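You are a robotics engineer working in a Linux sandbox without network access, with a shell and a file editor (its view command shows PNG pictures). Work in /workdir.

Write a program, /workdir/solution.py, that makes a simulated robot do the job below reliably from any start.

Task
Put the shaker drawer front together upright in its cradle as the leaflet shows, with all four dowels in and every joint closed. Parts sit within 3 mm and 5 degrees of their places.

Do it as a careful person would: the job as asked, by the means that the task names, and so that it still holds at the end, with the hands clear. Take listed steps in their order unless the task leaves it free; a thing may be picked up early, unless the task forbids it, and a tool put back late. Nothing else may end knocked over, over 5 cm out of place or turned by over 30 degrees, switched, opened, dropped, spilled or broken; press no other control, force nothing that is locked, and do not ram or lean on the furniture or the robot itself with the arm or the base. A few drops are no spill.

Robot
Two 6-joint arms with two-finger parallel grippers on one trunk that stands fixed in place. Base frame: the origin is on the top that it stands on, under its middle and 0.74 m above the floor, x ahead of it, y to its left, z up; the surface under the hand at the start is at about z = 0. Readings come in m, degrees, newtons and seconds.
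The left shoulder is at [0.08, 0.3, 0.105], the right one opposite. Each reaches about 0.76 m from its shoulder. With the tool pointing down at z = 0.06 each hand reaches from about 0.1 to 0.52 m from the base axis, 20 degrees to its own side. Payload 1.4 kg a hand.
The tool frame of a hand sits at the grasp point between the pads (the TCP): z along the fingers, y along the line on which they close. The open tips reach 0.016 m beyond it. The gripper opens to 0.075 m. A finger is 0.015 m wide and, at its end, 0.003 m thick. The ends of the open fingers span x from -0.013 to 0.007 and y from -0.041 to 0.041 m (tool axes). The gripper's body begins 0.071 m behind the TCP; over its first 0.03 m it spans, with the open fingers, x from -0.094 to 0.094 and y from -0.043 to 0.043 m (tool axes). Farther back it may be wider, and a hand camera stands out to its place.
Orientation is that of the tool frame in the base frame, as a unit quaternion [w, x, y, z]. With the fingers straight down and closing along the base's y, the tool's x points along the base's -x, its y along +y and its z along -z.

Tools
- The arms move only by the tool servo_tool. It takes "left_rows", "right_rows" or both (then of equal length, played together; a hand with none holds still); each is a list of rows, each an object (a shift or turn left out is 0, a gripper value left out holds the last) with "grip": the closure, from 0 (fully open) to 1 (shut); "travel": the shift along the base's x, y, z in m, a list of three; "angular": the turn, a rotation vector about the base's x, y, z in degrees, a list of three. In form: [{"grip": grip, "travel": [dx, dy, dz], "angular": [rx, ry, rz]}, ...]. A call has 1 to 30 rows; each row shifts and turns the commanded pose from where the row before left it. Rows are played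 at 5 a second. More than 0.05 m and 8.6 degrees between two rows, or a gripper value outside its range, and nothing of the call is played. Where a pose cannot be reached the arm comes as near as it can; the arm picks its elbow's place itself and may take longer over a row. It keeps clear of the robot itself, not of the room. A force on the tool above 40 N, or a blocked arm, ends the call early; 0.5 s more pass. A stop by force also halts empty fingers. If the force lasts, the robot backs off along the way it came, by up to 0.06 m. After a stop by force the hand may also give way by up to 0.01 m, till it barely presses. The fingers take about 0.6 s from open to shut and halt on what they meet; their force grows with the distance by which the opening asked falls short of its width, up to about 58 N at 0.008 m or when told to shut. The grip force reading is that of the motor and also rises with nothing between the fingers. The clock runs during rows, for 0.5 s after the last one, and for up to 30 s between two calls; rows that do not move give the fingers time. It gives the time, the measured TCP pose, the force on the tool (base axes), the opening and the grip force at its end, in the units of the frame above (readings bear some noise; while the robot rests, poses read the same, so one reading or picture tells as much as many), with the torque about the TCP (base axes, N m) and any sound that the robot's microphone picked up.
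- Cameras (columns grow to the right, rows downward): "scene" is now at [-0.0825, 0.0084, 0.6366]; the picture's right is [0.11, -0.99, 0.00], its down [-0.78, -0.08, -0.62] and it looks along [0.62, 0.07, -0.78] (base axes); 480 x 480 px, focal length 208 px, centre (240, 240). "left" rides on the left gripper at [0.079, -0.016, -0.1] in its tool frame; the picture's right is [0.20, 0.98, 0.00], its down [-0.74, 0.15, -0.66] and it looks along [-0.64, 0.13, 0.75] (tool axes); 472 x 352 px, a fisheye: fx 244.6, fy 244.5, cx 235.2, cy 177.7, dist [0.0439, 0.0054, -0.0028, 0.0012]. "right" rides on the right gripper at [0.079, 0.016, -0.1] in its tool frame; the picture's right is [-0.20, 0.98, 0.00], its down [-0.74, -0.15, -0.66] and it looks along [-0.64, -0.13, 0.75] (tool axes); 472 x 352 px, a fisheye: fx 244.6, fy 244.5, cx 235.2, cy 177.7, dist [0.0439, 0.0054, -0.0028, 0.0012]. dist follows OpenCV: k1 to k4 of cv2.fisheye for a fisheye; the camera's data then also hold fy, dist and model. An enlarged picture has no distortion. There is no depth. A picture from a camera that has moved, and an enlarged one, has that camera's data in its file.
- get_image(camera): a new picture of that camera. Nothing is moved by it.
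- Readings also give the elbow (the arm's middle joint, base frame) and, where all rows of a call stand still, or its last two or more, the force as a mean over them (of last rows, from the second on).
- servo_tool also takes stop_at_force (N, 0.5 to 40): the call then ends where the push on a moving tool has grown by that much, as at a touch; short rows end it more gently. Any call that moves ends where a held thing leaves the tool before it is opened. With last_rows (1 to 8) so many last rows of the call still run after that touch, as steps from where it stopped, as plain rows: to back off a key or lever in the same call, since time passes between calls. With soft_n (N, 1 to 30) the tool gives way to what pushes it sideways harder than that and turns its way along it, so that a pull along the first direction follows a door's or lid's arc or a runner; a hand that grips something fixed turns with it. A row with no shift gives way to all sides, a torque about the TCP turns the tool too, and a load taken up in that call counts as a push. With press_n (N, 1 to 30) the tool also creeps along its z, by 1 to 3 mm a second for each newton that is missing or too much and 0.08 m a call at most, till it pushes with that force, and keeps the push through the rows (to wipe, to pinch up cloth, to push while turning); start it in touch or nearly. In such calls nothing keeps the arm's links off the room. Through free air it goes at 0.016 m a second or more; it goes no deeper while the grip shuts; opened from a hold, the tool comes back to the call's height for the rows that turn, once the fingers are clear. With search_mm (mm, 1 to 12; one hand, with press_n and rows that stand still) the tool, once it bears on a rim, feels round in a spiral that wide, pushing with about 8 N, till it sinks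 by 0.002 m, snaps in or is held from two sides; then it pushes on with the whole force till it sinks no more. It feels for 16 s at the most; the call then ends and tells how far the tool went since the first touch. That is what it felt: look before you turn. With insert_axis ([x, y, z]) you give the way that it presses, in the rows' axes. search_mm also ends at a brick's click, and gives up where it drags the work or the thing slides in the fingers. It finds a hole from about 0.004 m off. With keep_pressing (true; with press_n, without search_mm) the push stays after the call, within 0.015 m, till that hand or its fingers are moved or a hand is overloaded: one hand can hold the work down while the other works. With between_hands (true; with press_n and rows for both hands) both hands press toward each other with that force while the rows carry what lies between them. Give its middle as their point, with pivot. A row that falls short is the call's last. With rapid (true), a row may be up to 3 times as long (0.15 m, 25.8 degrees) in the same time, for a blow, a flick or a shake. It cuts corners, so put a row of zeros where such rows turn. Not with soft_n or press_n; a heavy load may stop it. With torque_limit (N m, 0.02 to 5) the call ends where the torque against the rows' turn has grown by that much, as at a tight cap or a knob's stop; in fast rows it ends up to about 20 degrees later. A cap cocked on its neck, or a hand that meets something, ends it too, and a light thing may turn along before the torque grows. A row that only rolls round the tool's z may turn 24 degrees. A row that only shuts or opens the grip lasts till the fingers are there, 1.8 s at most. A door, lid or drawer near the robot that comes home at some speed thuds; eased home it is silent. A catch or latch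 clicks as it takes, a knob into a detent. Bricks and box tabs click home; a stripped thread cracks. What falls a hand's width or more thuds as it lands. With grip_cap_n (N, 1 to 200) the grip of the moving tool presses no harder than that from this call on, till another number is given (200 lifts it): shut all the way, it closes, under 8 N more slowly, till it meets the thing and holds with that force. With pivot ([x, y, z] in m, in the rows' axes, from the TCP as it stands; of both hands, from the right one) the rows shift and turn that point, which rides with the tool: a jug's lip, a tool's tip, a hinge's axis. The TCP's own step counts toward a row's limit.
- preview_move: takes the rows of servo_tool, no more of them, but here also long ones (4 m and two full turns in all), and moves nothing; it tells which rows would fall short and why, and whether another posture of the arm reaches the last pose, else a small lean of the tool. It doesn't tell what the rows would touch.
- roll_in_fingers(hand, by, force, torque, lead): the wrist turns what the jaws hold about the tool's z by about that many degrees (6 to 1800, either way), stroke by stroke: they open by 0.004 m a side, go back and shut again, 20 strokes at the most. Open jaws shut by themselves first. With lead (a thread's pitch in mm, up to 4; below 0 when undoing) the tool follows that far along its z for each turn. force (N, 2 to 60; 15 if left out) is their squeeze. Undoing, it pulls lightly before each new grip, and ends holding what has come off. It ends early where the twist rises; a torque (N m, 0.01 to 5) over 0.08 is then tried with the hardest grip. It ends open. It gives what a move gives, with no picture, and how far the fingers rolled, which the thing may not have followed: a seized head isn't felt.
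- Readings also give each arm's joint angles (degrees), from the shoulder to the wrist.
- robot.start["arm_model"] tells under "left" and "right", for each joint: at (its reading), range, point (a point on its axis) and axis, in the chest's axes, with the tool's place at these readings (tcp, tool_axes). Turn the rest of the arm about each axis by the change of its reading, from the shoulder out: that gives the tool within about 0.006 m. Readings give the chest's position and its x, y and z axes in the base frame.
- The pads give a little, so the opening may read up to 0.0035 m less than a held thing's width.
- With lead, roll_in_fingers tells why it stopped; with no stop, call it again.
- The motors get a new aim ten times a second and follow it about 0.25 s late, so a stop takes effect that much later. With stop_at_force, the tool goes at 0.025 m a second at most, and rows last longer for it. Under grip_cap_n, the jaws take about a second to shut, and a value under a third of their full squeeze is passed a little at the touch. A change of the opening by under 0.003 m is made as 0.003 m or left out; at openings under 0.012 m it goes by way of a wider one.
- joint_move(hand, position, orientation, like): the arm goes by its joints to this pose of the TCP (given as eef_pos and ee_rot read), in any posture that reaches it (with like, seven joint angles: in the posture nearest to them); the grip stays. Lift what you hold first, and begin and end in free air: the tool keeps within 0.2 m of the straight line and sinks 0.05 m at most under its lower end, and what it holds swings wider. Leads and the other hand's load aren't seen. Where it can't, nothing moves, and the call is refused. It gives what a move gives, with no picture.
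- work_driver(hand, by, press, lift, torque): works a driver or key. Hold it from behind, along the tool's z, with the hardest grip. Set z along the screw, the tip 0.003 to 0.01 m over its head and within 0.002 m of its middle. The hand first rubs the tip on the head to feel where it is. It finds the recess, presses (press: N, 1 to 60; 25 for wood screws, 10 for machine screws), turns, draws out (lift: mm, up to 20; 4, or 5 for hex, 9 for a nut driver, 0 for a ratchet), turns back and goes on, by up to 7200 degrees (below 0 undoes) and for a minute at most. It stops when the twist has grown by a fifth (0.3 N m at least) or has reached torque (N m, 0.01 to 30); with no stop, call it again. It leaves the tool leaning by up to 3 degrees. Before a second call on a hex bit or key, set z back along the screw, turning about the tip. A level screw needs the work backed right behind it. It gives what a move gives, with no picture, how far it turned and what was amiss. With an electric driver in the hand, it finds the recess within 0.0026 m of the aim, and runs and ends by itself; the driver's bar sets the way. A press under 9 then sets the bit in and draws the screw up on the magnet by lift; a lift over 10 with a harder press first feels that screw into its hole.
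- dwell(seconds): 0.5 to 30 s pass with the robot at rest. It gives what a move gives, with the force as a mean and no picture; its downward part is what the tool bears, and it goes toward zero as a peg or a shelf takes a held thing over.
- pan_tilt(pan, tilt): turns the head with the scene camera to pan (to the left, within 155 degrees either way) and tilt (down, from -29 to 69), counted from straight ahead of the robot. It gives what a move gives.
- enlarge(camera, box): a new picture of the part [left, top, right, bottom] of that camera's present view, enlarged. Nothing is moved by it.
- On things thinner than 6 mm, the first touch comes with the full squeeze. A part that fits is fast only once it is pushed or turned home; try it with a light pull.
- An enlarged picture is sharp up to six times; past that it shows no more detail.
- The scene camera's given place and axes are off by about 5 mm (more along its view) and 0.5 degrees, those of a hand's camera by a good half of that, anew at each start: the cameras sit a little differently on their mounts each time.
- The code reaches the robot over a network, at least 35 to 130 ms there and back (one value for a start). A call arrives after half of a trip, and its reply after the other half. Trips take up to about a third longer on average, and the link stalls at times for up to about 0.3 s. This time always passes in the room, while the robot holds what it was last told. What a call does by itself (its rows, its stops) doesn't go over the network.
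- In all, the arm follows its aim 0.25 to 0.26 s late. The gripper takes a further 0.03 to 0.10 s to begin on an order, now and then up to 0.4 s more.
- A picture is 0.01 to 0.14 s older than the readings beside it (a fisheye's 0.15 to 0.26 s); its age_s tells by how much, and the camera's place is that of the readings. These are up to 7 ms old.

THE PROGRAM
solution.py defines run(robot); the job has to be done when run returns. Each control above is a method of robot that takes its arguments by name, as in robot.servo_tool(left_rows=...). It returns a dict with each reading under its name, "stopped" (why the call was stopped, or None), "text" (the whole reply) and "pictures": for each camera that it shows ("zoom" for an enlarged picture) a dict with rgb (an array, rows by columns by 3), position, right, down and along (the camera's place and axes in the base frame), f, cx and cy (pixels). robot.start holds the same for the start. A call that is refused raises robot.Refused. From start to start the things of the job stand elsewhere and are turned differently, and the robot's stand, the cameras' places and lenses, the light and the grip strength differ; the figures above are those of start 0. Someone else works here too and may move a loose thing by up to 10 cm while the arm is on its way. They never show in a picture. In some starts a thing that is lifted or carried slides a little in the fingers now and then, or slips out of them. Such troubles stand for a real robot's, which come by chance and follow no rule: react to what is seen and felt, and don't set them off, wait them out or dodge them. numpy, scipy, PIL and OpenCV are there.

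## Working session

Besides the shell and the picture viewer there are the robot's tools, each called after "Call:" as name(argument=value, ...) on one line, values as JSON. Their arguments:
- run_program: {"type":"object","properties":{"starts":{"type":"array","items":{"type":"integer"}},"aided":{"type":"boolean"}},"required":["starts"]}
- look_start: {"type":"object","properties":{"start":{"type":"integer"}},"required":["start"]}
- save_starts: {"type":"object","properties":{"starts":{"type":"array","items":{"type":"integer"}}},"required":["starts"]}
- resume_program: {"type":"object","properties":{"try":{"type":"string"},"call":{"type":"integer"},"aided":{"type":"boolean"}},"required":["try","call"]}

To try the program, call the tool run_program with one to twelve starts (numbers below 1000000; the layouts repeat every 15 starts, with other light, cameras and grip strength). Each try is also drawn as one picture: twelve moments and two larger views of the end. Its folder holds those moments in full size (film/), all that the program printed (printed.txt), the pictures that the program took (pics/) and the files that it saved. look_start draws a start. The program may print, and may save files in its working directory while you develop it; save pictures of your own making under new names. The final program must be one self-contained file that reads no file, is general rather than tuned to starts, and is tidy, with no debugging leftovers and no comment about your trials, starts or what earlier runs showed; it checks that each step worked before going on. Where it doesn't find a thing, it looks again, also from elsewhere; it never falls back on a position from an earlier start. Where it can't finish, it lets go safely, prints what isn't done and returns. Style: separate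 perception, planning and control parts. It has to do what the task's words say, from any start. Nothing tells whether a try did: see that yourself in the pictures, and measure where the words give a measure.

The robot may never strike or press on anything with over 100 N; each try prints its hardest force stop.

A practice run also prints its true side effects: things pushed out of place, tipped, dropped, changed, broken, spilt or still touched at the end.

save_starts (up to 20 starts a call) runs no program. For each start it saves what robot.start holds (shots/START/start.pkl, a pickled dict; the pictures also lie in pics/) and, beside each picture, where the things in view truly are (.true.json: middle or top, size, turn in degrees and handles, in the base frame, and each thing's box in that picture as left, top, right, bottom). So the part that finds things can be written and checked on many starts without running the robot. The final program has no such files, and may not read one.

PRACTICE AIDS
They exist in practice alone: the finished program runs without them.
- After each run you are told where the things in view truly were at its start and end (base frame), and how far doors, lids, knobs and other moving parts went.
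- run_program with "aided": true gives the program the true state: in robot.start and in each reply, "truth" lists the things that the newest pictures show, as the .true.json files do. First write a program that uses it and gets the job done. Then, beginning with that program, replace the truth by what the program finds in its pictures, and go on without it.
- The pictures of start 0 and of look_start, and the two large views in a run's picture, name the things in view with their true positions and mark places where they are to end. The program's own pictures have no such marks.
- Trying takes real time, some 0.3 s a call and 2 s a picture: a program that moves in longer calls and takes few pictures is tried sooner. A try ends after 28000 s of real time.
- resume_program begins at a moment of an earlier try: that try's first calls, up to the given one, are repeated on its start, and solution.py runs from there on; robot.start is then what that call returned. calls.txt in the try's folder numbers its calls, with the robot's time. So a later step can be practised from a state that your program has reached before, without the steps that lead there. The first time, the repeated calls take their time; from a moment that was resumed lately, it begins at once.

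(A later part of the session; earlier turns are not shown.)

```bash
cd /workdir; ls -R runs/003_start1; head -c 3000 runs/003_start1/printed.txt; cat runs/003_start1/calls.txt
```

```text
runs/003_start1:
calls.txt
film
film.png
pics
printed.txt
solution.py

runs/003_start1/film:
00_0s.png
01_0s.png
02_0s.png
03_0s.png
04_0s.png
05_0s.png
06_1s.png
07_1s.png
08_1s.png
09_1s.png
10_1s.png
11_1s.png

runs/003_start1/pics:
000_left.json
000_left.png
000_right.json
000_right.png
000_scene.json
000_scene.png
001_zoom.json
001_zoom.png
002_zoom.json
002_zoom.png
003_zoom.json
003_zoom.png
004_zoom.json
004_zoom.png
005_zoom.json
005_zoom.png
006_zoom.json
006_zoom.png
007_zoom.json
007_zoom.png
008_zoom.json
008_zoom.png
009_zoom.json
009_zoom.png
010_zoom.json
010_zoom.png
{'name': 'grooved rail', 'centre': [0.291, 0.389, 0.025], 'size': [0.38, 0.019, 0.05], 'yaw': -89.0, 'tilt': 0, 'foot_top_z': [0.0, 0.05]}
{'name': 'grooved rail', 'centre': [0.168, -0.18, 0.025], 'size': [0.38, 0.019, 0.05], 'yaw': -90.0, 'tilt': 180, 'foot_top_z': [0.0, 0.05]}
{'name': 'middle muntin', 'centre': [0.531, 0.448, 0.064], 'size': [0.04, 0.019, 0.106], 'yaw': -61.0, 'tilt': 0, 'foot_top_z': [0.011, 0.117]}
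{'name': 'end stile', 'centre': [0.489, 0.522, 0.064], 'size': [0.05, 0.019, 0.106], 'yaw': -61.0, 'tilt': 0, 'foot_top_z': [0.011, 0.117]}
{'name': 'inset panel', 'centre': [0.472, -0.277, 0.06], 'size': [0.137, 0.006, 0.106], 'yaw': -92.0, 'tilt': 0, 'foot_top_z': [0.007, 0.114]}
{'name': 'wooden dowel', 'centre': [0.303, -0.253, 0.025], 'size': [0.01, 0.01, 0.038], 'yaw': 0.0, 'tilt': 0, 'foot_top_z': [0.006, 0.044]}
{'name': 'wooden dowel', 'centre': [0.303, -0.333, 0.025], 'size': [0.01, 0.01, 0.038], 'yaw': 0.0, 'tilt': 0, 'foot_top_z': [0.006, 0.044]}
{'name': 'end stile', 'centre': [0.572, 0.374, 0.064], 'size': [0.05, 0.019, 0.106], 'yaw': 119.0, 'tilt': 0, 'foot_top_z': [0.011, 0.117]}
{'name': 'inset panel', 'centre': [0.556, -0.28, 0.06], 'size': [0.137, 0.006, 0.106], 'yaw': -92.0, 'tilt': 0, 'foot_top_z': [0.007, 0.114]}
{'name': 'wooden dowel', 'centre': [0.303, -0.293, 0.025], 'size': [0.01, 0.01, 0.038], 'yaw': 0.0, 'tilt': 0, 'foot_top_z': [0.006, 0.044]}
{'name': 'wooden dowel', 'centre': [0.303, -0.373, 0.025], 'size': [0.01, 0.01, 0.038], 'yaw': 0.0, 'tilt': 0, 'foot_top_z': [0.006, 0.044]}
{'name': 'dowel holder', 'centre': [0.303, -0.313, 0.01], 'size': [0.16, 0.06, 0.019], 'yaw': -90.0, 'tilt': 0, 'foot_top_z': [0.0, 0.019]}
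{'name': 'panel holder', 'centre': [0.514, -0.278, 0.013], 'size': [0.16, 0.13, 0.025], 'yaw': -92.0, 'tilt': 0, 'foot_top_z': [0.0, 0.025]}
{'name': 'stile holder', 'centre': [0.531, 0.448, 0.01], 'size': [0.25, 0.07, 0.019], 'yaw': -61.0, 'tilt': 0, 'foot_top_z': [0.0, 0.019]}
{'name': 'leaflet', 'centre': [0.562, 0.047, 0.133], 'size': [0.42, 0.193, 0.265], 'yaw': -94.0, 'tilt': 0, 'foot_top_z': [0.0, 0.265]}
3.00 times; it has an f, cx and cy of its own
{'position': array([-0.0897,  0.0119,  0.6285]), 'right': array([ 0.1665, -0.986 ,  0.    ]), 'down': array([-0.8323, -0.1405, -0.5363]), 'along': array([ 0.5288,  0.0893, -0.844 ]), 'f': 677.9, 'cx': 150.0, 'cy': 435.0, 'age_s': 0.046, 'rgb': (480, 480, 3)}
6.00 times; it has an f, cx and cy of its own
{'position': array([-0.0897,  0.0119,  0.6285]), 'right': array([ 0.1665, -0.986 ,  0.    ]), 'down': array([-0.8323, -0.1405, -0.5363]), 'along': array([ 0.5288,  0.0893, -0.844 ]), 'f': 1355.8, 'cx': 270.0, 'cy': 840.0, 'age_s': 0.03, 'rgb': (480, 480, 3)}
6.00 times; it has an f, cx and cy of its own
{'position': array([-0.0897,  0.0119,  0.6285]), 'right': array([ 0.1665, -0.986 ,  0.    ]), 'down': array([-0.8323, -0.1405, -0.5363]), 'along': array([ 0.5288,  0.0893, -0.844 ]), 'f': 1355.8, 'cx': -150.0, 'cy': 840.0, 'age_s': 0.01 0.1 s enlarge
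2 0.1 s enlarge
3 0.2 s enlarge
4 0.2 s enlarge
5 0.3 s enlarge
6 0.3 s enlarge
7 0.4 s enlarge
8 0.5 s enlarge
9 0.5 s enlarge
10 0.6 s enlarge
```

View /workdir/runs/003_start1/film.png

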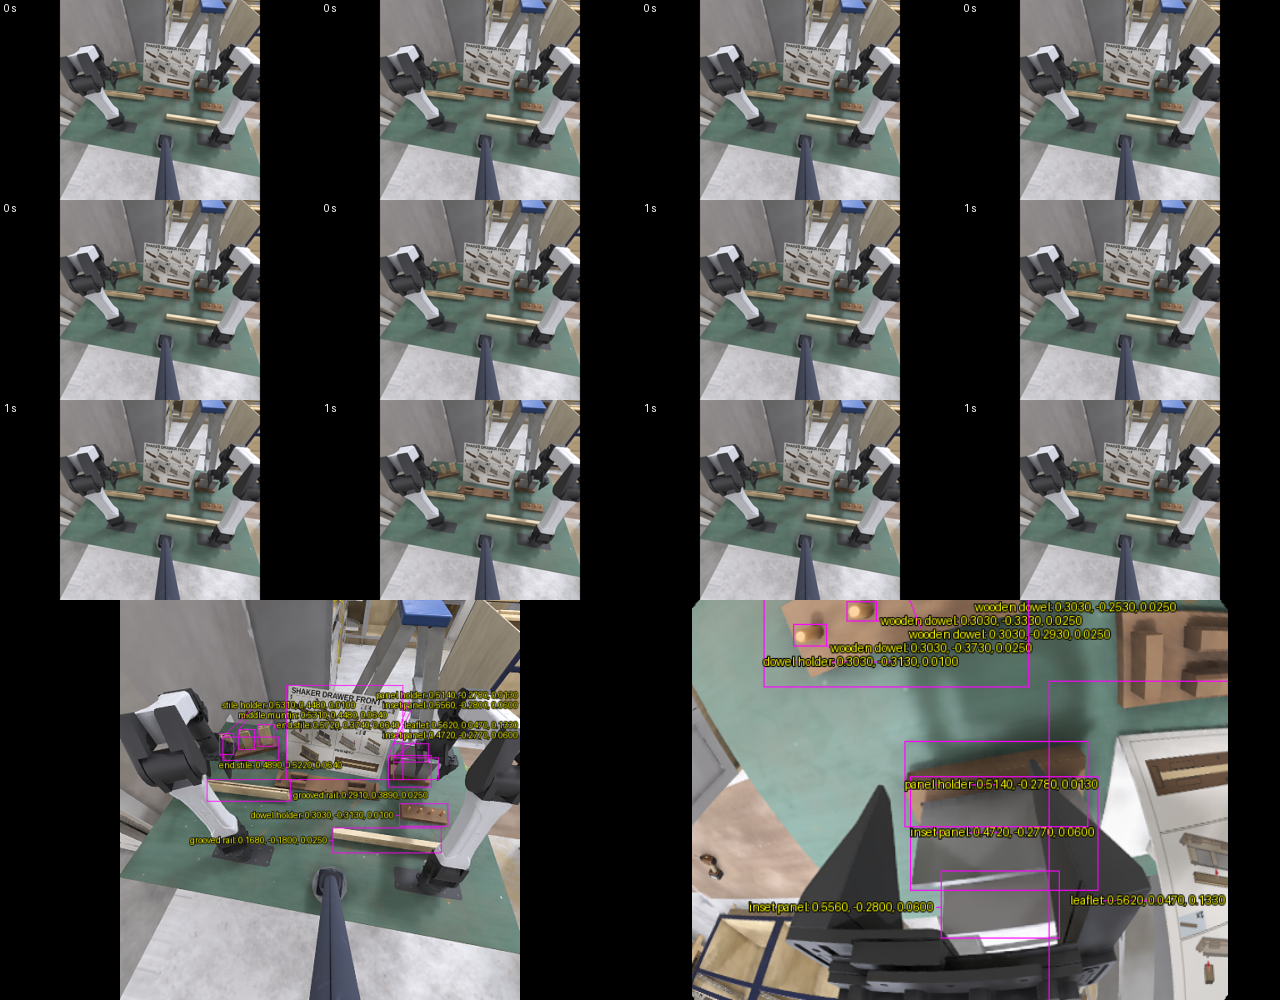

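```bash
cd /workdir; mkdir -p view; cat > mont.py <<'EOF'
import sys, cv2, numpy as np
def mont(files, out, cols=2, scale=1.0, label=True):
    ims=[cv2.imread(f) if isinstance(f,str) else f for f in files]
    h=max(i.shape[0] for i in ims); w=max(i.shape[1] for i in ims)
    rows=(len(ims)+cols-1)//cols
    H,W=int(h*scale),int(w*scale)
    M=np.zeros((rows*H,cols*W,3),np.uint8)
    for k,i in enumerate(ims):
        j=cv2.resize(i,(int(i.shape[1]*scale),int(i.shape[0]*scale)),interpolation=cv2.INTER_CUBIC if scale>1 else cv2.INTER_AREA)
        if label and isinstance(files[k],str): cv2.putText(j,files[k].split('/')[-1][:-4],(3,14),0,0.45,(0,255,255),1)
        M[(k//cols)*H:(k//cols)*H+j.shape[0],(k%cols)*W:(k%cols)*W+j.shape[1]]=j
    cv2.imwrite(out,M)
if __name__=='__main__':
    mont(sys.argv[4:],sys.argv[1],int(sys.argv[2]),float(sys.argv[3]))
EOF
p=runs/003_start1/pics; python3 mont.py view/a.png 2 1.5 $p/002_zoom.png $p/003_zoom.png $p/004_zoom.png $p/005_zoom.png;  python3 mont.py view/b.png 3 1.1 $p/001_zoom.png $p/00[6-9]_zoom.png $p/010_zoom.png
```

```text
(no output)
```

View /workdir/view/a.png

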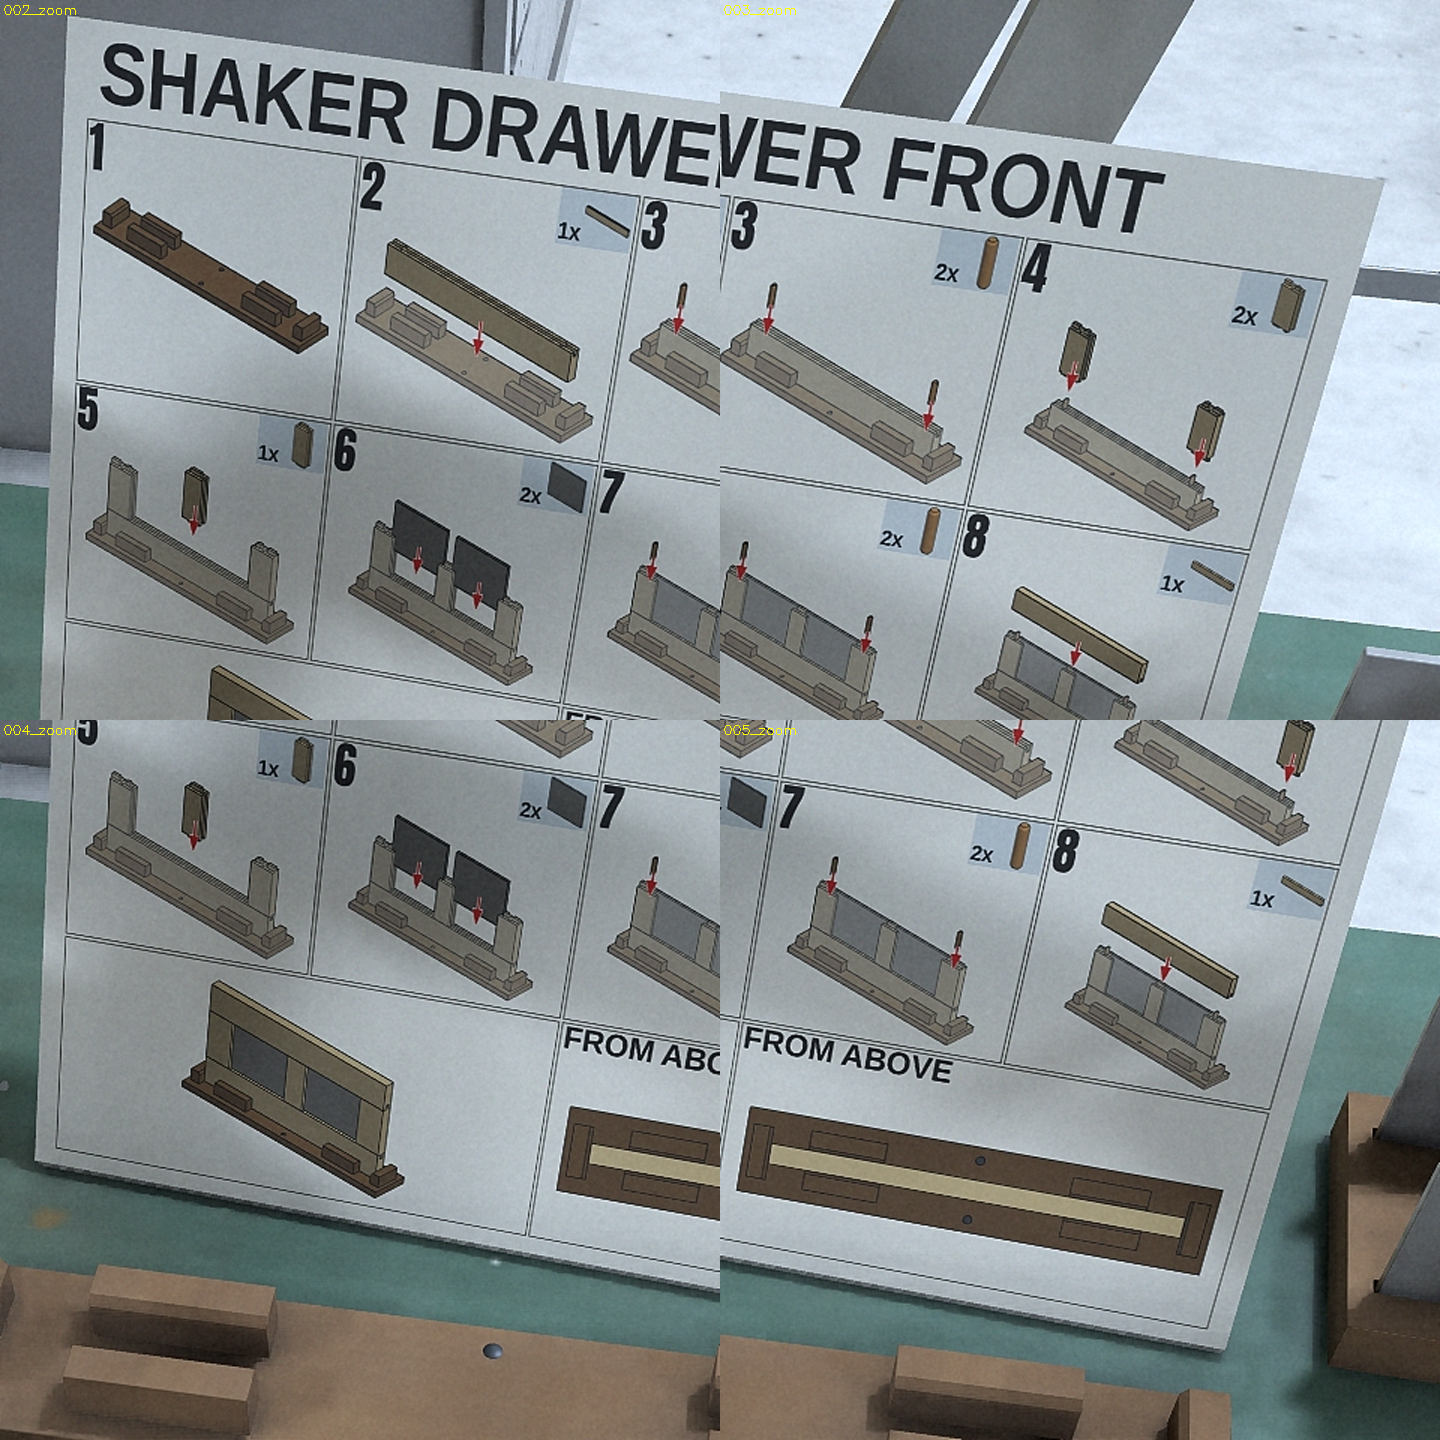

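View /workdir/view/b.png

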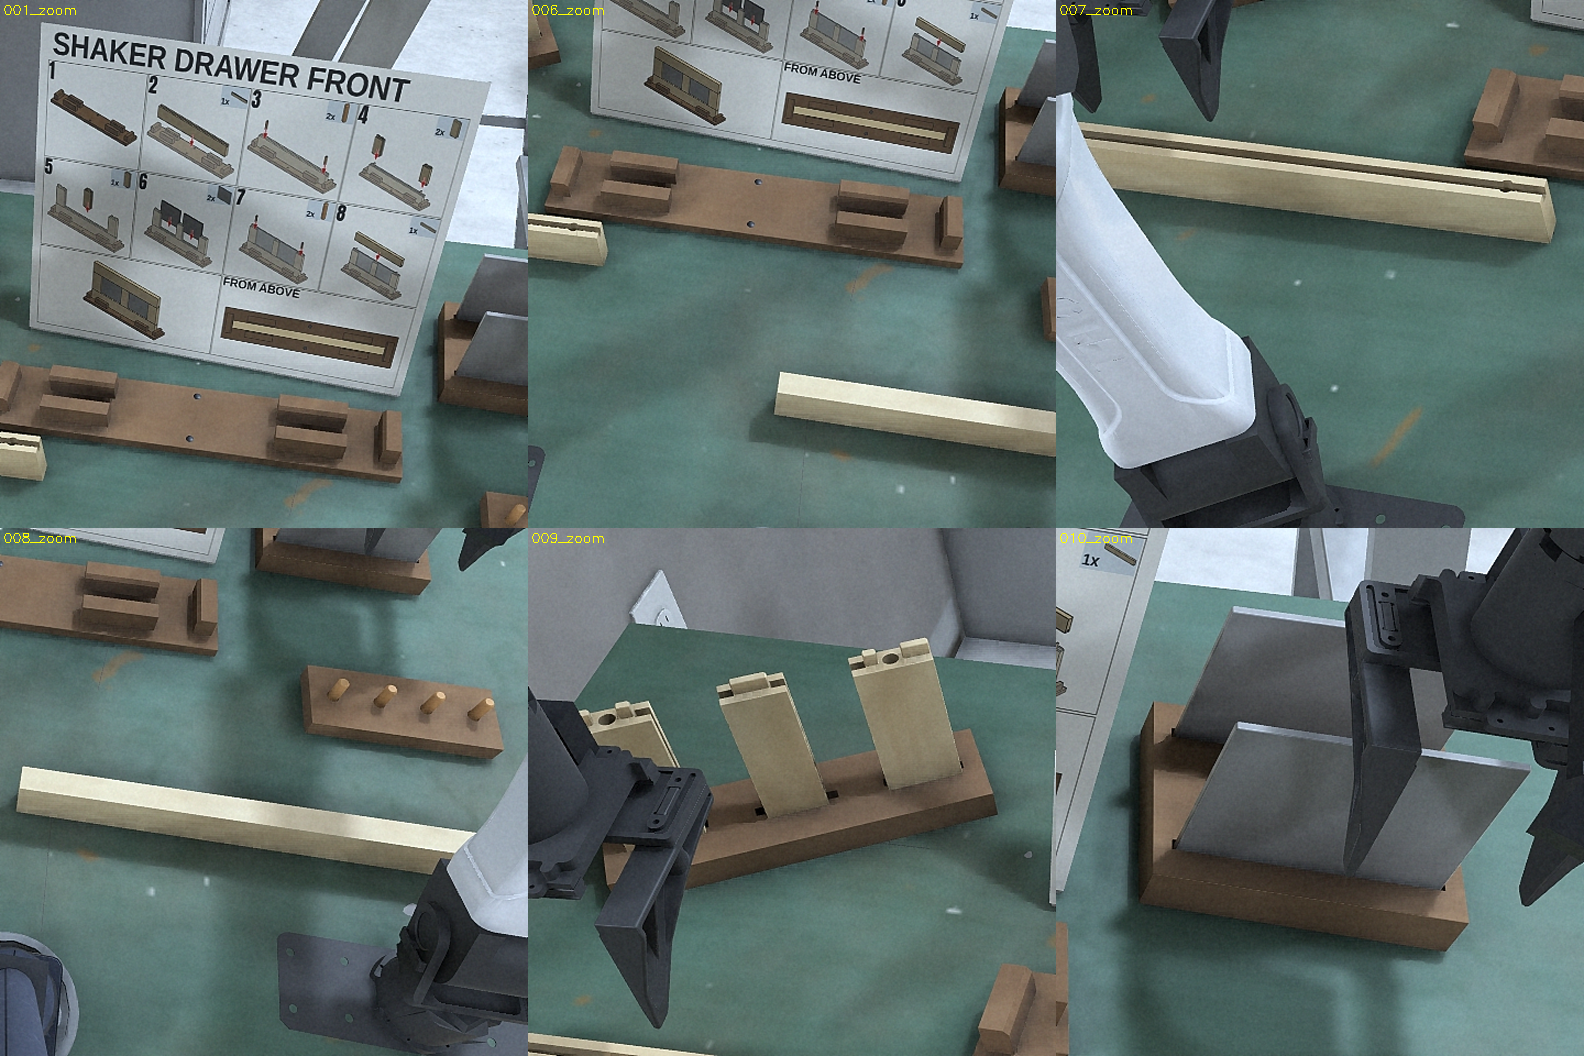

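```bash
cd /workdir; python3 - <<'EOF'
import pickle, cv2, numpy as np
from mont import mont
ims=[]
for s in range(15):
    d=pickle.load(open(f'shots/{s}/start.pkl','rb'))
    im=d['pictures']['scene']['rgb'][:,:,::-1].copy()
    cv2.putText(im,str(s),(5,25),0,0.8,(0,255,255),2)
    ims.append(im[:400])
    p=d['pictures']['scene']
    print(s,d['left_eef_pos'],d['right_eef_pos'],d['head pan, tilt'],p['position'],p['f'],d['pictures']['left']['f'],d['pictures']['right']['f'],d['chest position'],d['left_joint angles'],d['right_joint angles'])
mont(ims[:8],'view/a.png',4,1.0)
mont(ims[8:],'view/b.png',4,1.0)
EOF
```

```text
0 [0.3918, 0.2963, 0.1141] [0.3984, -0.299, 0.1179] [6.2, 51.4] [-0.0825  0.0084  0.6366] 208.5 244.6 244.6 [0.0001, 0.0001, 0.1048] [0.4, 25.5, 0.0, 76.1, 80.7, 89.6, 0.4] [0.4, 26.5, 0.0, 73.7, 81.5, 90.5, 0.4]
1 [0.2836, 0.4465, 0.1112] [0.3984, -0.2962, 0.1189] [9.6, 57.6] [-0.0897  0.0119  0.6285] 226.0 244.6 244.6 [-0.0002, 0.0, 0.1049] [-28.7, 7.6, 0.0, 99.7, 73.0, 90.1, -28.5] [0.4, 26.6, 0.0, 73.4, 81.7, 89.6, 0.3]
2 [0.2755, 0.4603, 0.1369] [0.3989, -0.2966, 0.1167] [9.6, 50.7] [-0.0825  0.0131  0.6375] 189.6 244.6 244.6 [-0.0001, -0.0001, 0.1051] [-31.7, 7.0, 0.0, 94.4, 78.4, 90.1, -31.4] [0.4, 26.5, 0.0, 74.0, 81.1, 89.7, 0.4]
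3 [0.3976, 0.2962, 0.1223] [0.0858, -0.6423, 0.1285] [-19.0, 59.1] [-0.0944 -0.0226  0.6265] 233.4 244.6 244.6 [-0.0001, 0.0, 0.105] [0.4, 25.8, 0.0, 73.7, 81.7, 89.7, 0.5] [-78.3, 16.6, 0.0, 84.7, 78.1, 90.3, -78.2]
4 [0.2847, 0.4468, 0.1113] [0.398, -0.2969, 0.1193] [3.8, 49.3] [-0.0802  0.0053  0.6394] 234.3 244.6 244.6 [0.0, 0.0001, 0.105] [-28.6, 7.6, 0.0, 99.6, 72.9, 90.2, -28.3] [0.4, 26.6, 0.0, 73.3, 82.0, 89.6, -0.3]
5 [0.2842, 0.4459, 0.1083] [0.4005, -0.2963, 0.1168] [9.0, 58.2] [-0.0903  0.0109  0.6276] 244.7 244.6 244.6 [0.0001, -0.0, 0.1048] [-28.4, 7.7, 0.0, 100.3, 72.3, 90.3, -28.1] [0.3, 26.5, 0.0, 73.9, 80.9, 89.6, 0.4]
6 [0.2798, 0.4512, 0.1027] [0.4004, -0.2964, 0.1161] [3.7, 51.7] [-0.0826  0.005   0.6361] 214.6 244.6 244.6 [0.0, 0.0001, 0.1048] [-29.7, 7.6, 0.0, 101.7, 71.2, 90.3, -29.6] [0.4, 26.6, 0.0, 73.9, 80.8, 89.6, 0.3]
7 [0.3989, 0.297, 0.1144] [0.188, -0.631, 0.1204] [-18.8, 58.7] [-0.0937 -0.0225  0.6271] 235.3 244.6 244.6 [0.0002, 0.0001, 0.1049] [0.4, 25.6, 0.0, 75.6, 79.5, 89.8, 0.4] [-62.2, 21.4, 0.0, 80.2, 77.2, 90.7, -62.0]
8 [0.2794, 0.4563, 0.1203] [0.3978, -0.2961, 0.1205] [5.8, 49.3] [-0.0805  0.008   0.6393] 201.1 244.6 244.6 [0.0002, -0.0001, 0.1052] [-30.5, 7.1, 0.0, 98.1, 74.4, 90.3, -30.3] [0.4, 26.6, 0.0, 73.1, 82.2, 89.6, 0.4]
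9 [0.2847, 0.4445, 0.1215] [0.4001, -0.2973, 0.1293] [11.5, 56.2] [-0.0886  0.0145  0.6301] 229.5 244.6 244.6 [0.0001, -0.0, 0.105] [-28.2, 7.5, 0.0, 97.4, 75.4, 90.3, -28.0] [0.3, 24.4, 0.0, 73.7, 81.0, 89.7, 0.3]
10 [0.397, 0.2968, 0.112] [0.3982, -0.2966, 0.1193] [8.0, 63.1] [-0.096   0.009   0.6219] 232.5 244.6 244.6 [-0.0002, 0.0002, 0.105] [0.4, 25.6, 0.0, 76.3, 79.3, 89.8, 0.5] [0.4, 26.6, 0.0, 73.3, 81.9, 89.7, 0.4]
11 [0.2857, 0.4433, 0.1097] [0.3892, -0.2199, 0.1174] [4.6, 45.9] [-0.0772  0.0067  0.6443] 246.8 244.6 244.6 [0.0001, 0.0001, 0.1053] [-27.9, 7.7, 0.0, 99.9, 72.7, 90.1, -27.8] [11.9, 26.2, 0.0, 74.3, 81.1, 89.6, 11.9]
12 [0.287, 0.4436, 0.1288] [0.3978, -0.2966, 0.1287] [0.2, 51.4] [-8.210e-02  2.000e-04  6.365e-01] 233.4 244.6 244.6 [0.0001, 0.0001, 0.105] [-27.7, 7.6, 0.0, 95.7, 76.8, 90.5, -27.4] [0.3, 25.4, 0.0, 72.7, 82.5, 89.4, 0.3]
13 [0.2818, 0.4503, 0.1233] [0.3966, -0.2968, 0.127] [9.7, 50.8] [-0.0826  0.0133  0.6373] 199.5 244.6 244.6 [-0.0001, 0.0002, 0.1049] [-29.3, 7.4, 0.0, 97.2, 75.6, 90.3, -29.1] [0.4, 26.4, 0.0, 71.8, 83.7, 89.7, 0.5]
14 [0.2855, 0.4447, 0.1123] [0.3976, -0.2963, 0.1203] [5.1, 57.8] [-0.0893  0.0062  0.6282] 219.1 244.6 244.6 [0.0001, 0.0, 0.1049] [-28.1, 7.6, 0.0, 99.3, 73.2, 90.3, -27.9] [0.4, 26.6, 0.0, 73.1, 82.3, 89.7, 0.6]
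```

View /workdir/view/a.png

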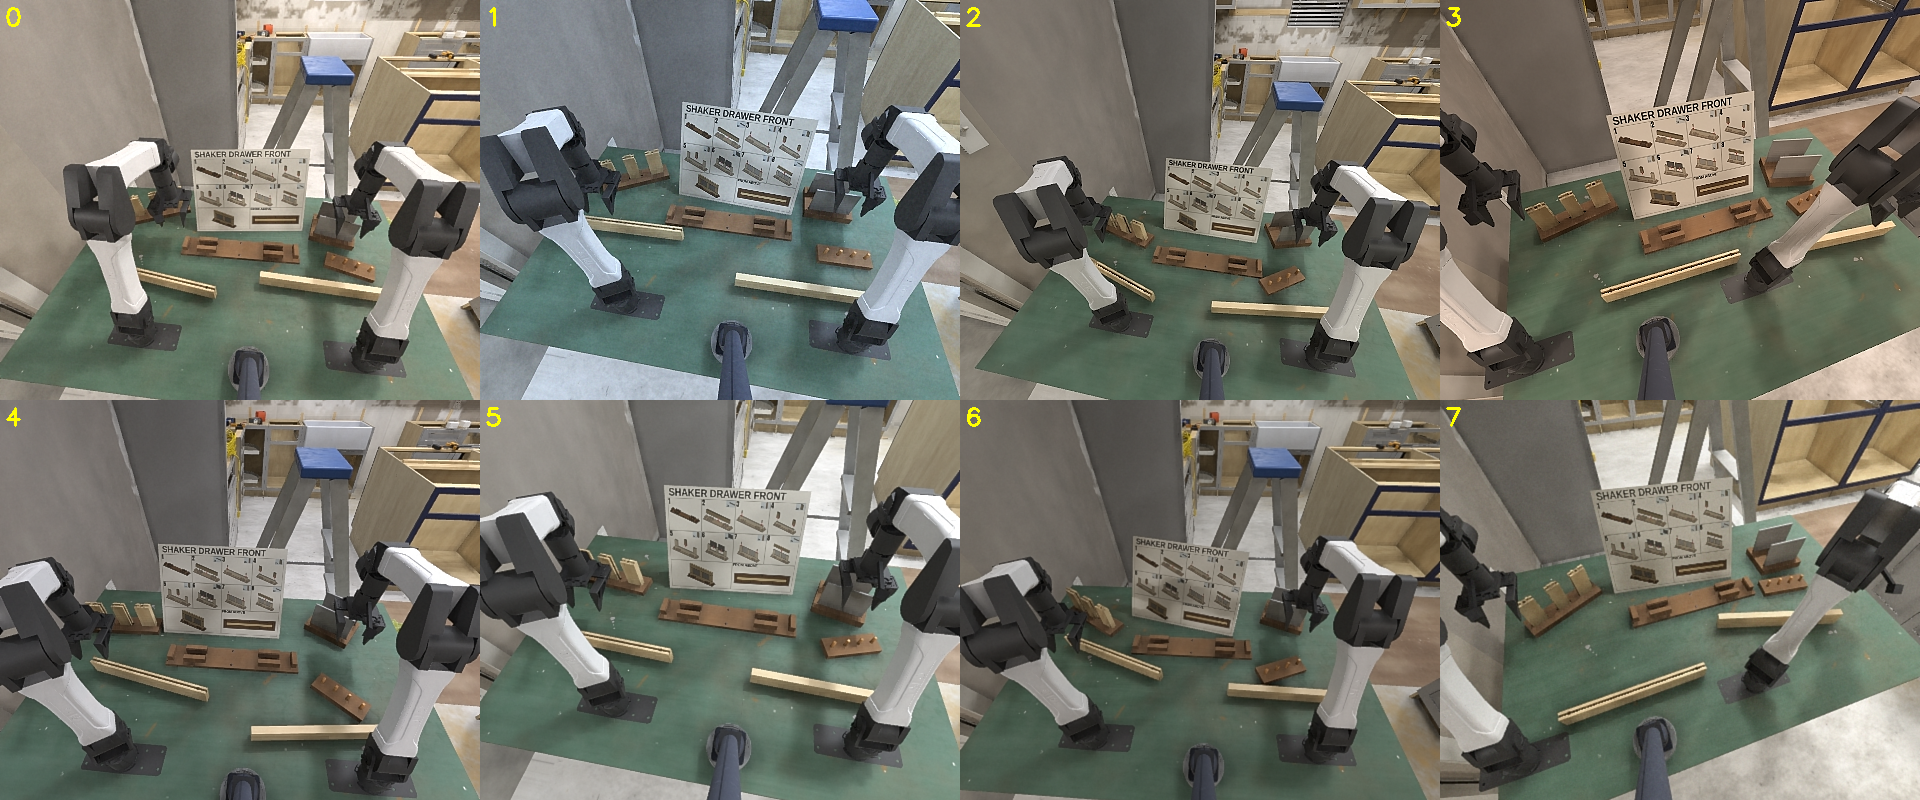

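View /workdir/view/b.png

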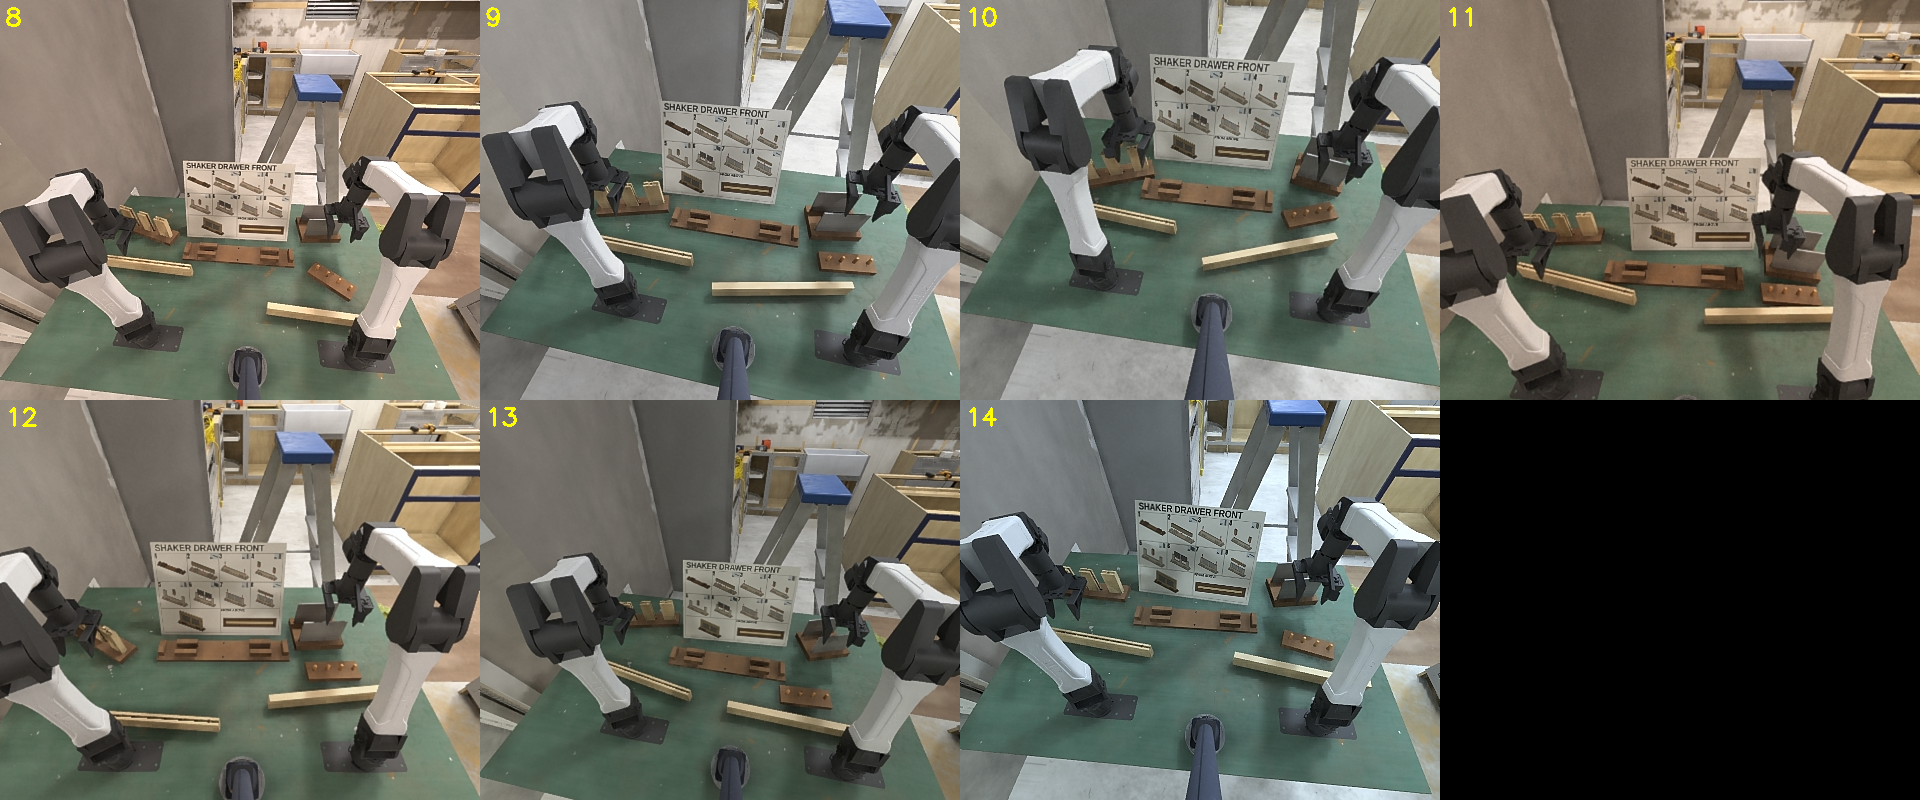

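Call:
save_starts(starts=[15,16,17,18,19,20,21,22,23,24,25,26,27,28,29,33,37,48,52,45])

```text
shots/15: start.pkl, pics/000_scene.true.json, pics/000_right.true.json, pics/000_left.true.json
shots/16: start.pkl, pics/000_scene.true.json, pics/000_right.true.json, pics/000_left.true.json
shots/17: start.pkl, pics/000_scene.true.json, pics/000_right.true.json, pics/000_left.true.json
shots/18: start.pkl, pics/000_scene.true.json, pics/000_right.true.json, pics/000_left.true.json
shots/19: start.pkl, pics/000_scene.true.json, pics/000_right.true.json, pics/000_left.true.json
shots/20: start.pkl, pics/000_scene.true.json, pics/000_right.true.json, pics/000_left.true.json
shots/21: start.pkl, pics/000_scene.true.json, pics/000_right.true.json, pics/000_left.true.json
shots/22: start.pkl, pics/000_scene.true.json, pics/000_right.true.json, pics/000_left.true.json
shots/23: start.pkl, pics/000_scene.true.json, pics/000_right.true.json, pics/000_left.true.json
shots/24: start.pkl, pics/000_scene.true.json, pics/000_right.true.json, pics/000_left.true.json
shots/25: start.pkl, pics/000_scene.true.json, pics/000_right.true.json, pics/000_left.true.json
shots/26: start.pkl, pics/000_scene.true.json, pics/000_right.true.json, pics/000_left.true.json
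shots/27: start.pkl, pics/000_scene.true.json, pics/000_right.true.json, pics/000_left.true.json
shots/28: start.pkl, pics/000_scene.true.json, pics/000_right.true.json, pics/000_left.true.json
shots/29: start.pkl, pics/000_scene.true.json, pics/000_right.true.json, pics/000_left.true.json
shots/33: start.pkl, pics/000_scene.true.json, pics/000_right.true.json, pics/000_left.true.json
shots/37: start.pkl, pics/000_scene.true.json, pics/000_right.true.json, pics/000_left.true.json
shots/48: start.pkl, pics/000_scene.true.json, pics/000_right.true.json, pics/000_left.true.json
shots/52: start.pkl, pics/000_scene.true.json, pics/000_right.true.json, pics/000_left.true.json
shots/45: start.pkl, pics/000_scene.true.json, pics/000_right.true.json, pics/000_left.true.json
```

```bash
cd /workdir; python3 - <<'EOF'
import json,os,pickle
for s in sorted(map(int,os.listdir('shots')),key=lambda s:(s%15,s)):
    d=json.load(open(f'/workdir/shots/{s}/pics/000_scene.true.json'))
    p=pickle.load(open(f'shots/{s}/start.pkl','rb'))
    print(s,[(t['name'][:5],t['centre'][:2],t['yaw']) for t in d['things'] if t['name'] in('grooved rail','stile holder','panel holder','dowel holder')],p['head pan, tilt'],p['pictures']['scene']['f'])
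EOF
```

```text
0 [('groov', [0.222, 0.306], -99.0), ('groov', [0.249, -0.206], -94.0), ('dowel', [0.341, -0.322], -107.0), ('panel', [0.501, -0.291], -105.0), ('stile', [0.548, 0.423], -66.0)] [6.2, 51.4] 208.5
15 [('groov', [0.222, 0.306], -99.0), ('groov', [0.249, -0.206], -94.0), ('dowel', [0.341, -0.322], -107.0), ('panel', [0.501, -0.291], -105.0), ('stile', [0.548, 0.423], -66.0)] [6.8, 53.6] 242.8
45 [('groov', [0.222, 0.306], -99.0), ('groov', [0.249, -0.206], -94.0), ('dowel', [0.341, -0.322], -107.0), ('panel', [0.501, -0.291], -105.0), ('stile', [0.548, 0.423], -66.0)] [6.3, 43.5] 200.8
1 [('groov', [0.291, 0.389], -89.0), ('groov', [0.168, -0.18], -90.0), ('dowel', [0.303, -0.313], -90.0), ('panel', [0.514, -0.278], -92.0), ('stile', [0.531, 0.448], -61.0)] [9.6, 57.6] 226.0
16 [('groov', [0.291, 0.389], -89.0), ('groov', [0.168, -0.18], -90.0), ('dowel', [0.303, -0.313], -90.0), ('panel', [0.514, -0.278], -92.0), ('stile', [0.531, 0.448], -61.0)] [7.1, 60.9] 200.1
2 [('groov', [0.206, 0.398], -109.0), ('groov', [0.166, -0.171], -84.0), ('panel', [0.525, -0.269], -75.0), ('dowel', [0.292, -0.225], -58.0), ('stile', [0.423, 0.434], -107.0)] [9.6, 50.7] 189.6
17 [('groov', [0.206, 0.398], -109.0), ('groov', [0.166, -0.171], -84.0), ('panel', [0.525, -0.269], -75.0), ('dowel', [0.292, -0.225], -58.0), ('stile', [0.423, 0.434], -107.0)] [12.3, 65.9] 184.8
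3 [('groov', [0.142, -0.084], -91.0), ('groov', [0.1, -0.559], -96.0), ('stile', [0.443, 0.144], -77.0), ('dowel', [0.259, -0.608], -81.0), ('panel', [0.404, -0.598], -105.0)] [-19.0, 59.1] 233.4
18 [('groov', [0.142, -0.084], -91.0), ('groov', [0.1, -0.559], -96.0), ('stile', [0.443, 0.144], -77.0), ('dowel', [0.259, -0.608], -81.0), ('panel', [0.404, -0.598], -105.0)] [-17.6, 59.3] 227.2
33 [('groov', [0.142, -0.084], -91.0), ('groov', [0.1, -0.559], -96.0), ('stile', [0.443, 0.144], -77.0), ('dowel', [0.259, -0.608], -81.0), ('panel', [0.404, -0.598], -105.0)] [-17.4, 58.7] 184.4
48 [('groov', [0.142, -0.084], -91.0), ('groov', [0.1, -0.559], -96.0), ('stile', [0.443, 0.144], -77.0), ('dowel', [0.259, -0.608], -81.0), ('panel', [0.404, -0.598], -105.0)] [-18.6, 55.0] 248.3
4 [('groov', [0.274, 0.303], -102.0), ('groov', [0.151, -0.202], -85.0), ('dowel', [0.267, -0.268], -129.0), ('panel', [0.554, -0.295], -124.0), ('stile', [0.502, 0.464], -88.0)] [3.8, 49.3] 234.3
19 [('groov', [0.274, 0.303], -102.0), ('groov', [0.151, -0.202], -85.0), ('dowel', [0.267, -0.268], -129.0), ('panel', [0.554, -0.295], -124.0), ('stile', [0.502, 0.464], -88.0)] [2.0, 56.0] 185.0
5 [('groov', [0.219, 0.383], -93.0), ('groov', [0.179, -0.223], -92.0), ('dowel', [0.334, -0.311], -74.0), ('panel', [0.496, -0.295], -105.0), ('stile', [0.48, 0.473], -98.0)] [9.0, 58.2] 244.7
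20 [('groov', [0.219, 0.383], -93.0), ('groov', [0.179, -0.223], -92.0), ('dowel', [0.334, -0.311], -74.0), ('panel', [0.496, -0.295], -105.0), ('stile', [0.48, 0.473], -98.0)] [7.2, 57.8] 181.6
6 [('groov', [0.313, 0.329], -109.0), ('groov', [0.207, -0.256], -91.0), ('dowel', [0.3, -0.246], -69.0), ('panel', [0.553, -0.3], -111.0), ('stile', [0.505, 0.462], -120.0)] [3.7, 51.7] 214.6
21 [('groov', [0.313, 0.329], -109.0), ('groov', [0.207, -0.256], -91.0), ('dowel', [0.3, -0.246], -69.0), ('panel', [0.553, -0.3], -111.0), ('stile', [0.505, 0.462], -120.0)] [2.5, 47.0] 179.0
7 [('groov', [0.125, 0.012], -88.0), ('groov', [0.215, -0.46], -106.0), ('stile', [0.49, 0.17], -62.0), ('dowel', [0.346, -0.563], -96.0), ('panel', [0.482, -0.603], -90.0)] [-18.8, 58.7] 235.3
22 [('groov', [0.125, 0.012], -88.0), ('groov', [0.215, -0.46], -106.0), ('stile', [0.49, 0.17], -62.0), ('dowel', [0.346, -0.563], -96.0), ('panel', [0.482, -0.603], -90.0)] [-18.2, 60.8] 206.5
37 [('groov', [0.125, 0.012], -88.0), ('groov', [0.215, -0.46], -106.0), ('stile', [0.49, 0.17], -62.0), ('dowel', [0.346, -0.563], -96.0), ('panel', [0.482, -0.603], -90.0)] [-18.5, 63.2] 185.1
52 [('groov', [0.125, 0.012], -88.0), ('groov', [0.215, -0.46], -106.0), ('stile', [0.49, 0.17], -62.0), ('dowel', [0.346, -0.563], -96.0), ('panel', [0.482, -0.603], -90.0)] [-18.5, 55.4] 195.3
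8 [('groov', [0.291, 0.41], -93.0), ('groov', [0.156, -0.24], -93.0), ('dowel', [0.293, -0.278], -127.0), ('panel', [0.54, -0.267], -85.0), ('stile', [0.473, 0.451], -107.0)] [5.8, 49.3] 201.1
23 [('groov', [0.291, 0.41], -93.0), ('groov', [0.156, -0.24], -93.0), ('dowel', [0.293, -0.278], -127.0), ('panel', [0.54, -0.267], -85.0), ('stile', [0.473, 0.451], -107.0)] [4.6, 55.4] 243.3
9 [('groov', [0.222, 0.351], -91.0), ('groov', [0.178, -0.104], -78.0), ('panel', [0.457, -0.262], -82.0), ('dowel', [0.307, -0.296], -84.0), ('stile', [0.399, 0.429], -74.0)] [11.5, 56.2] 229.5
24 [('groov', [0.222, 0.351], -91.0), ('groov', [0.178, -0.104], -78.0), ('panel', [0.457, -0.262], -82.0), ('dowel', [0.307, -0.296], -84.0), ('stile', [0.399, 0.429], -74.0)] [8.6, 52.8] 203.5
10 [('groov', [0.253, 0.324], -96.0), ('groov', [0.192, -0.14], -71.0), ('dowel', [0.341, -0.267], -70.0), ('stile', [0.426, 0.377], -69.0), ('panel', [0.516, -0.307], -104.0)] [8.0, 63.1] 232.5
25 [('groov', [0.253, 0.324], -96.0), ('groov', [0.192, -0.14], -71.0), ('dowel', [0.341, -0.267], -70.0), ('stile', [0.426, 0.377], -69.0), ('panel', [0.516, -0.307], -104.0)] [7.2, 59.2] 237.0
11 [('groov', [0.319, 0.348], -102.0), ('groov', [0.254, -0.225], -85.0), ('dowel', [0.328, -0.282], -92.0), ('panel', [0.455, -0.313], -98.0), ('stile', [0.523, 0.456], -84.0)] [4.6, 45.9] 246.8
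26 [('groov', [0.319, 0.348], -102.0), ('groov', [0.254, -0.225], -85.0), ('dowel', [0.328, -0.282], -92.0), ('panel', [0.455, -0.313], -98.0), ('stile', [0.523, 0.456], -84.0)] [6.2, 53.3] 208.6
12 [('groov', [0.14, 0.248], -94.0), ('groov', [0.21, -0.263], -84.0), ('panel', [0.454, -0.255], -87.0), ('dowel', [0.3, -0.28], -88.0), ('stile', [0.423, 0.476], -121.0)] [0.2, 51.4] 233.4
27 [('groov', [0.14, 0.248], -94.0), ('groov', [0.21, -0.263], -84.0), ('panel', [0.454, -0.255], -87.0), ('dowel', [0.3, -0.28], -88.0), ('stile', [0.423, 0.476], -121.0)] [-0.1, 52.8] 241.1
13 [('groov', [0.208, 0.342], -100.0), ('groov', [0.153, -0.159], -92.0), ('panel', [0.481, -0.3], -72.0), ('dowel', [0.241, -0.214], -87.0), ('stile', [0.495, 0.423], -77.0)] [9.7, 50.8] 199.5
28 [('groov', [0.208, 0.342], -100.0), ('groov', [0.153, -0.159], -92.0), ('panel', [0.481, -0.3], -72.0), ('dowel', [0.241, -0.214], -87.0), ('stile', [0.495, 0.423], -77.0)] [10.5, 51.5] 227.0
14 [('groov', [0.253, 0.374], -97.0), ('groov', [0.197, -0.259], -99.0), ('dowel', [0.303, -0.313], -105.0), ('panel', [0.54, -0.29], -81.0), ('stile', [0.485, 0.454], -93.0)] [5.1, 57.8] 219.1
29 [('groov', [0.253, 0.374], -97.0), ('groov', [0.197, -0.259], -99.0), ('dowel', [0.303, -0.313], -105.0), ('panel', [0.54, -0.29], -81.0), ('stile', [0.485, 0.454], -93.0)] [3.7, 45.1] 179.9
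```

```bash
cd /workdir; cat > solution.py <<'EOF'
import numpy as np, os, time, pickle, sys
def run(robot):
    print(os.getcwd(), os.listdir('.'), os.path.exists('/workdir/mont.py'), os.cpu_count(), sys.version)
    t=time.time(); a=np.random.rand(800,800); np.linalg.inv(a); print('inv',time.time()-t)
    def show(tag,r):
        print(tag, r['clock'], r['right_eef_pos'], r['right_ee_rot'], r['right_force'], r['right_ft_torque'], r['right_joint angles'], r['stopped'], list(r['pictures']))
    show('start',robot.start)
    t=time.time()
    r=robot.servo_tool(right_rows=[{"travel":[-0.01,0,0.005]}]*5); show('up',r); print(r['text']); print({k:v for k,v in r.items() if k not in('pictures','text','truth')})
    print('t',time.time()-t)
    for k in range(2):
        r=robot.servo_tool(right_rows=[{"travel":[0,0,0]}]); show('still',r)
    for ax in range(3):
        for sg,n in ((1,6),(-1,10),(1,4)):
            for k in range(n):
                d=[0,0,0]; d[ax]=sg*0.001*(1 if ax<2 else -1)
                r=robot.servo_tool(right_rows=[{"travel":d}]); show(f'ax{ax} {d[ax]}',r)
    print('t',time.time()-t)
    r=robot.dwell(seconds=2); show('dwell',r)
    r=robot.get_image(camera='right'); print(r['text'], list(r))
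    print('t',time.time()-t)
    r=robot.enlarge(camera='right',box=[100,0,400,250]); print(r['text'], {k:(v.shape if k=='rgb' else v) for k,v in r["pictures"]["zoom"].items()})
    r=robot.enlarge(camera='right',box=[200,100,260,160]); print(r['text'], {k:(v.shape if k=='rgb' else v) for k,v in r["pictures"]["zoom"].items()})
    r=robot.enlarge(camera='right',box=[60,0,412,352]); print(r['text'], {k:(v.shape if k=='rgb' else v) for k,v in r["pictures"]["zoom"].items()})
    print('t',time.time()-t)
    r=robot.preview_move(right_rows=[{"travel":[0,0,0.1]}]); print(r)
EOF
```

```text
(no output)
```

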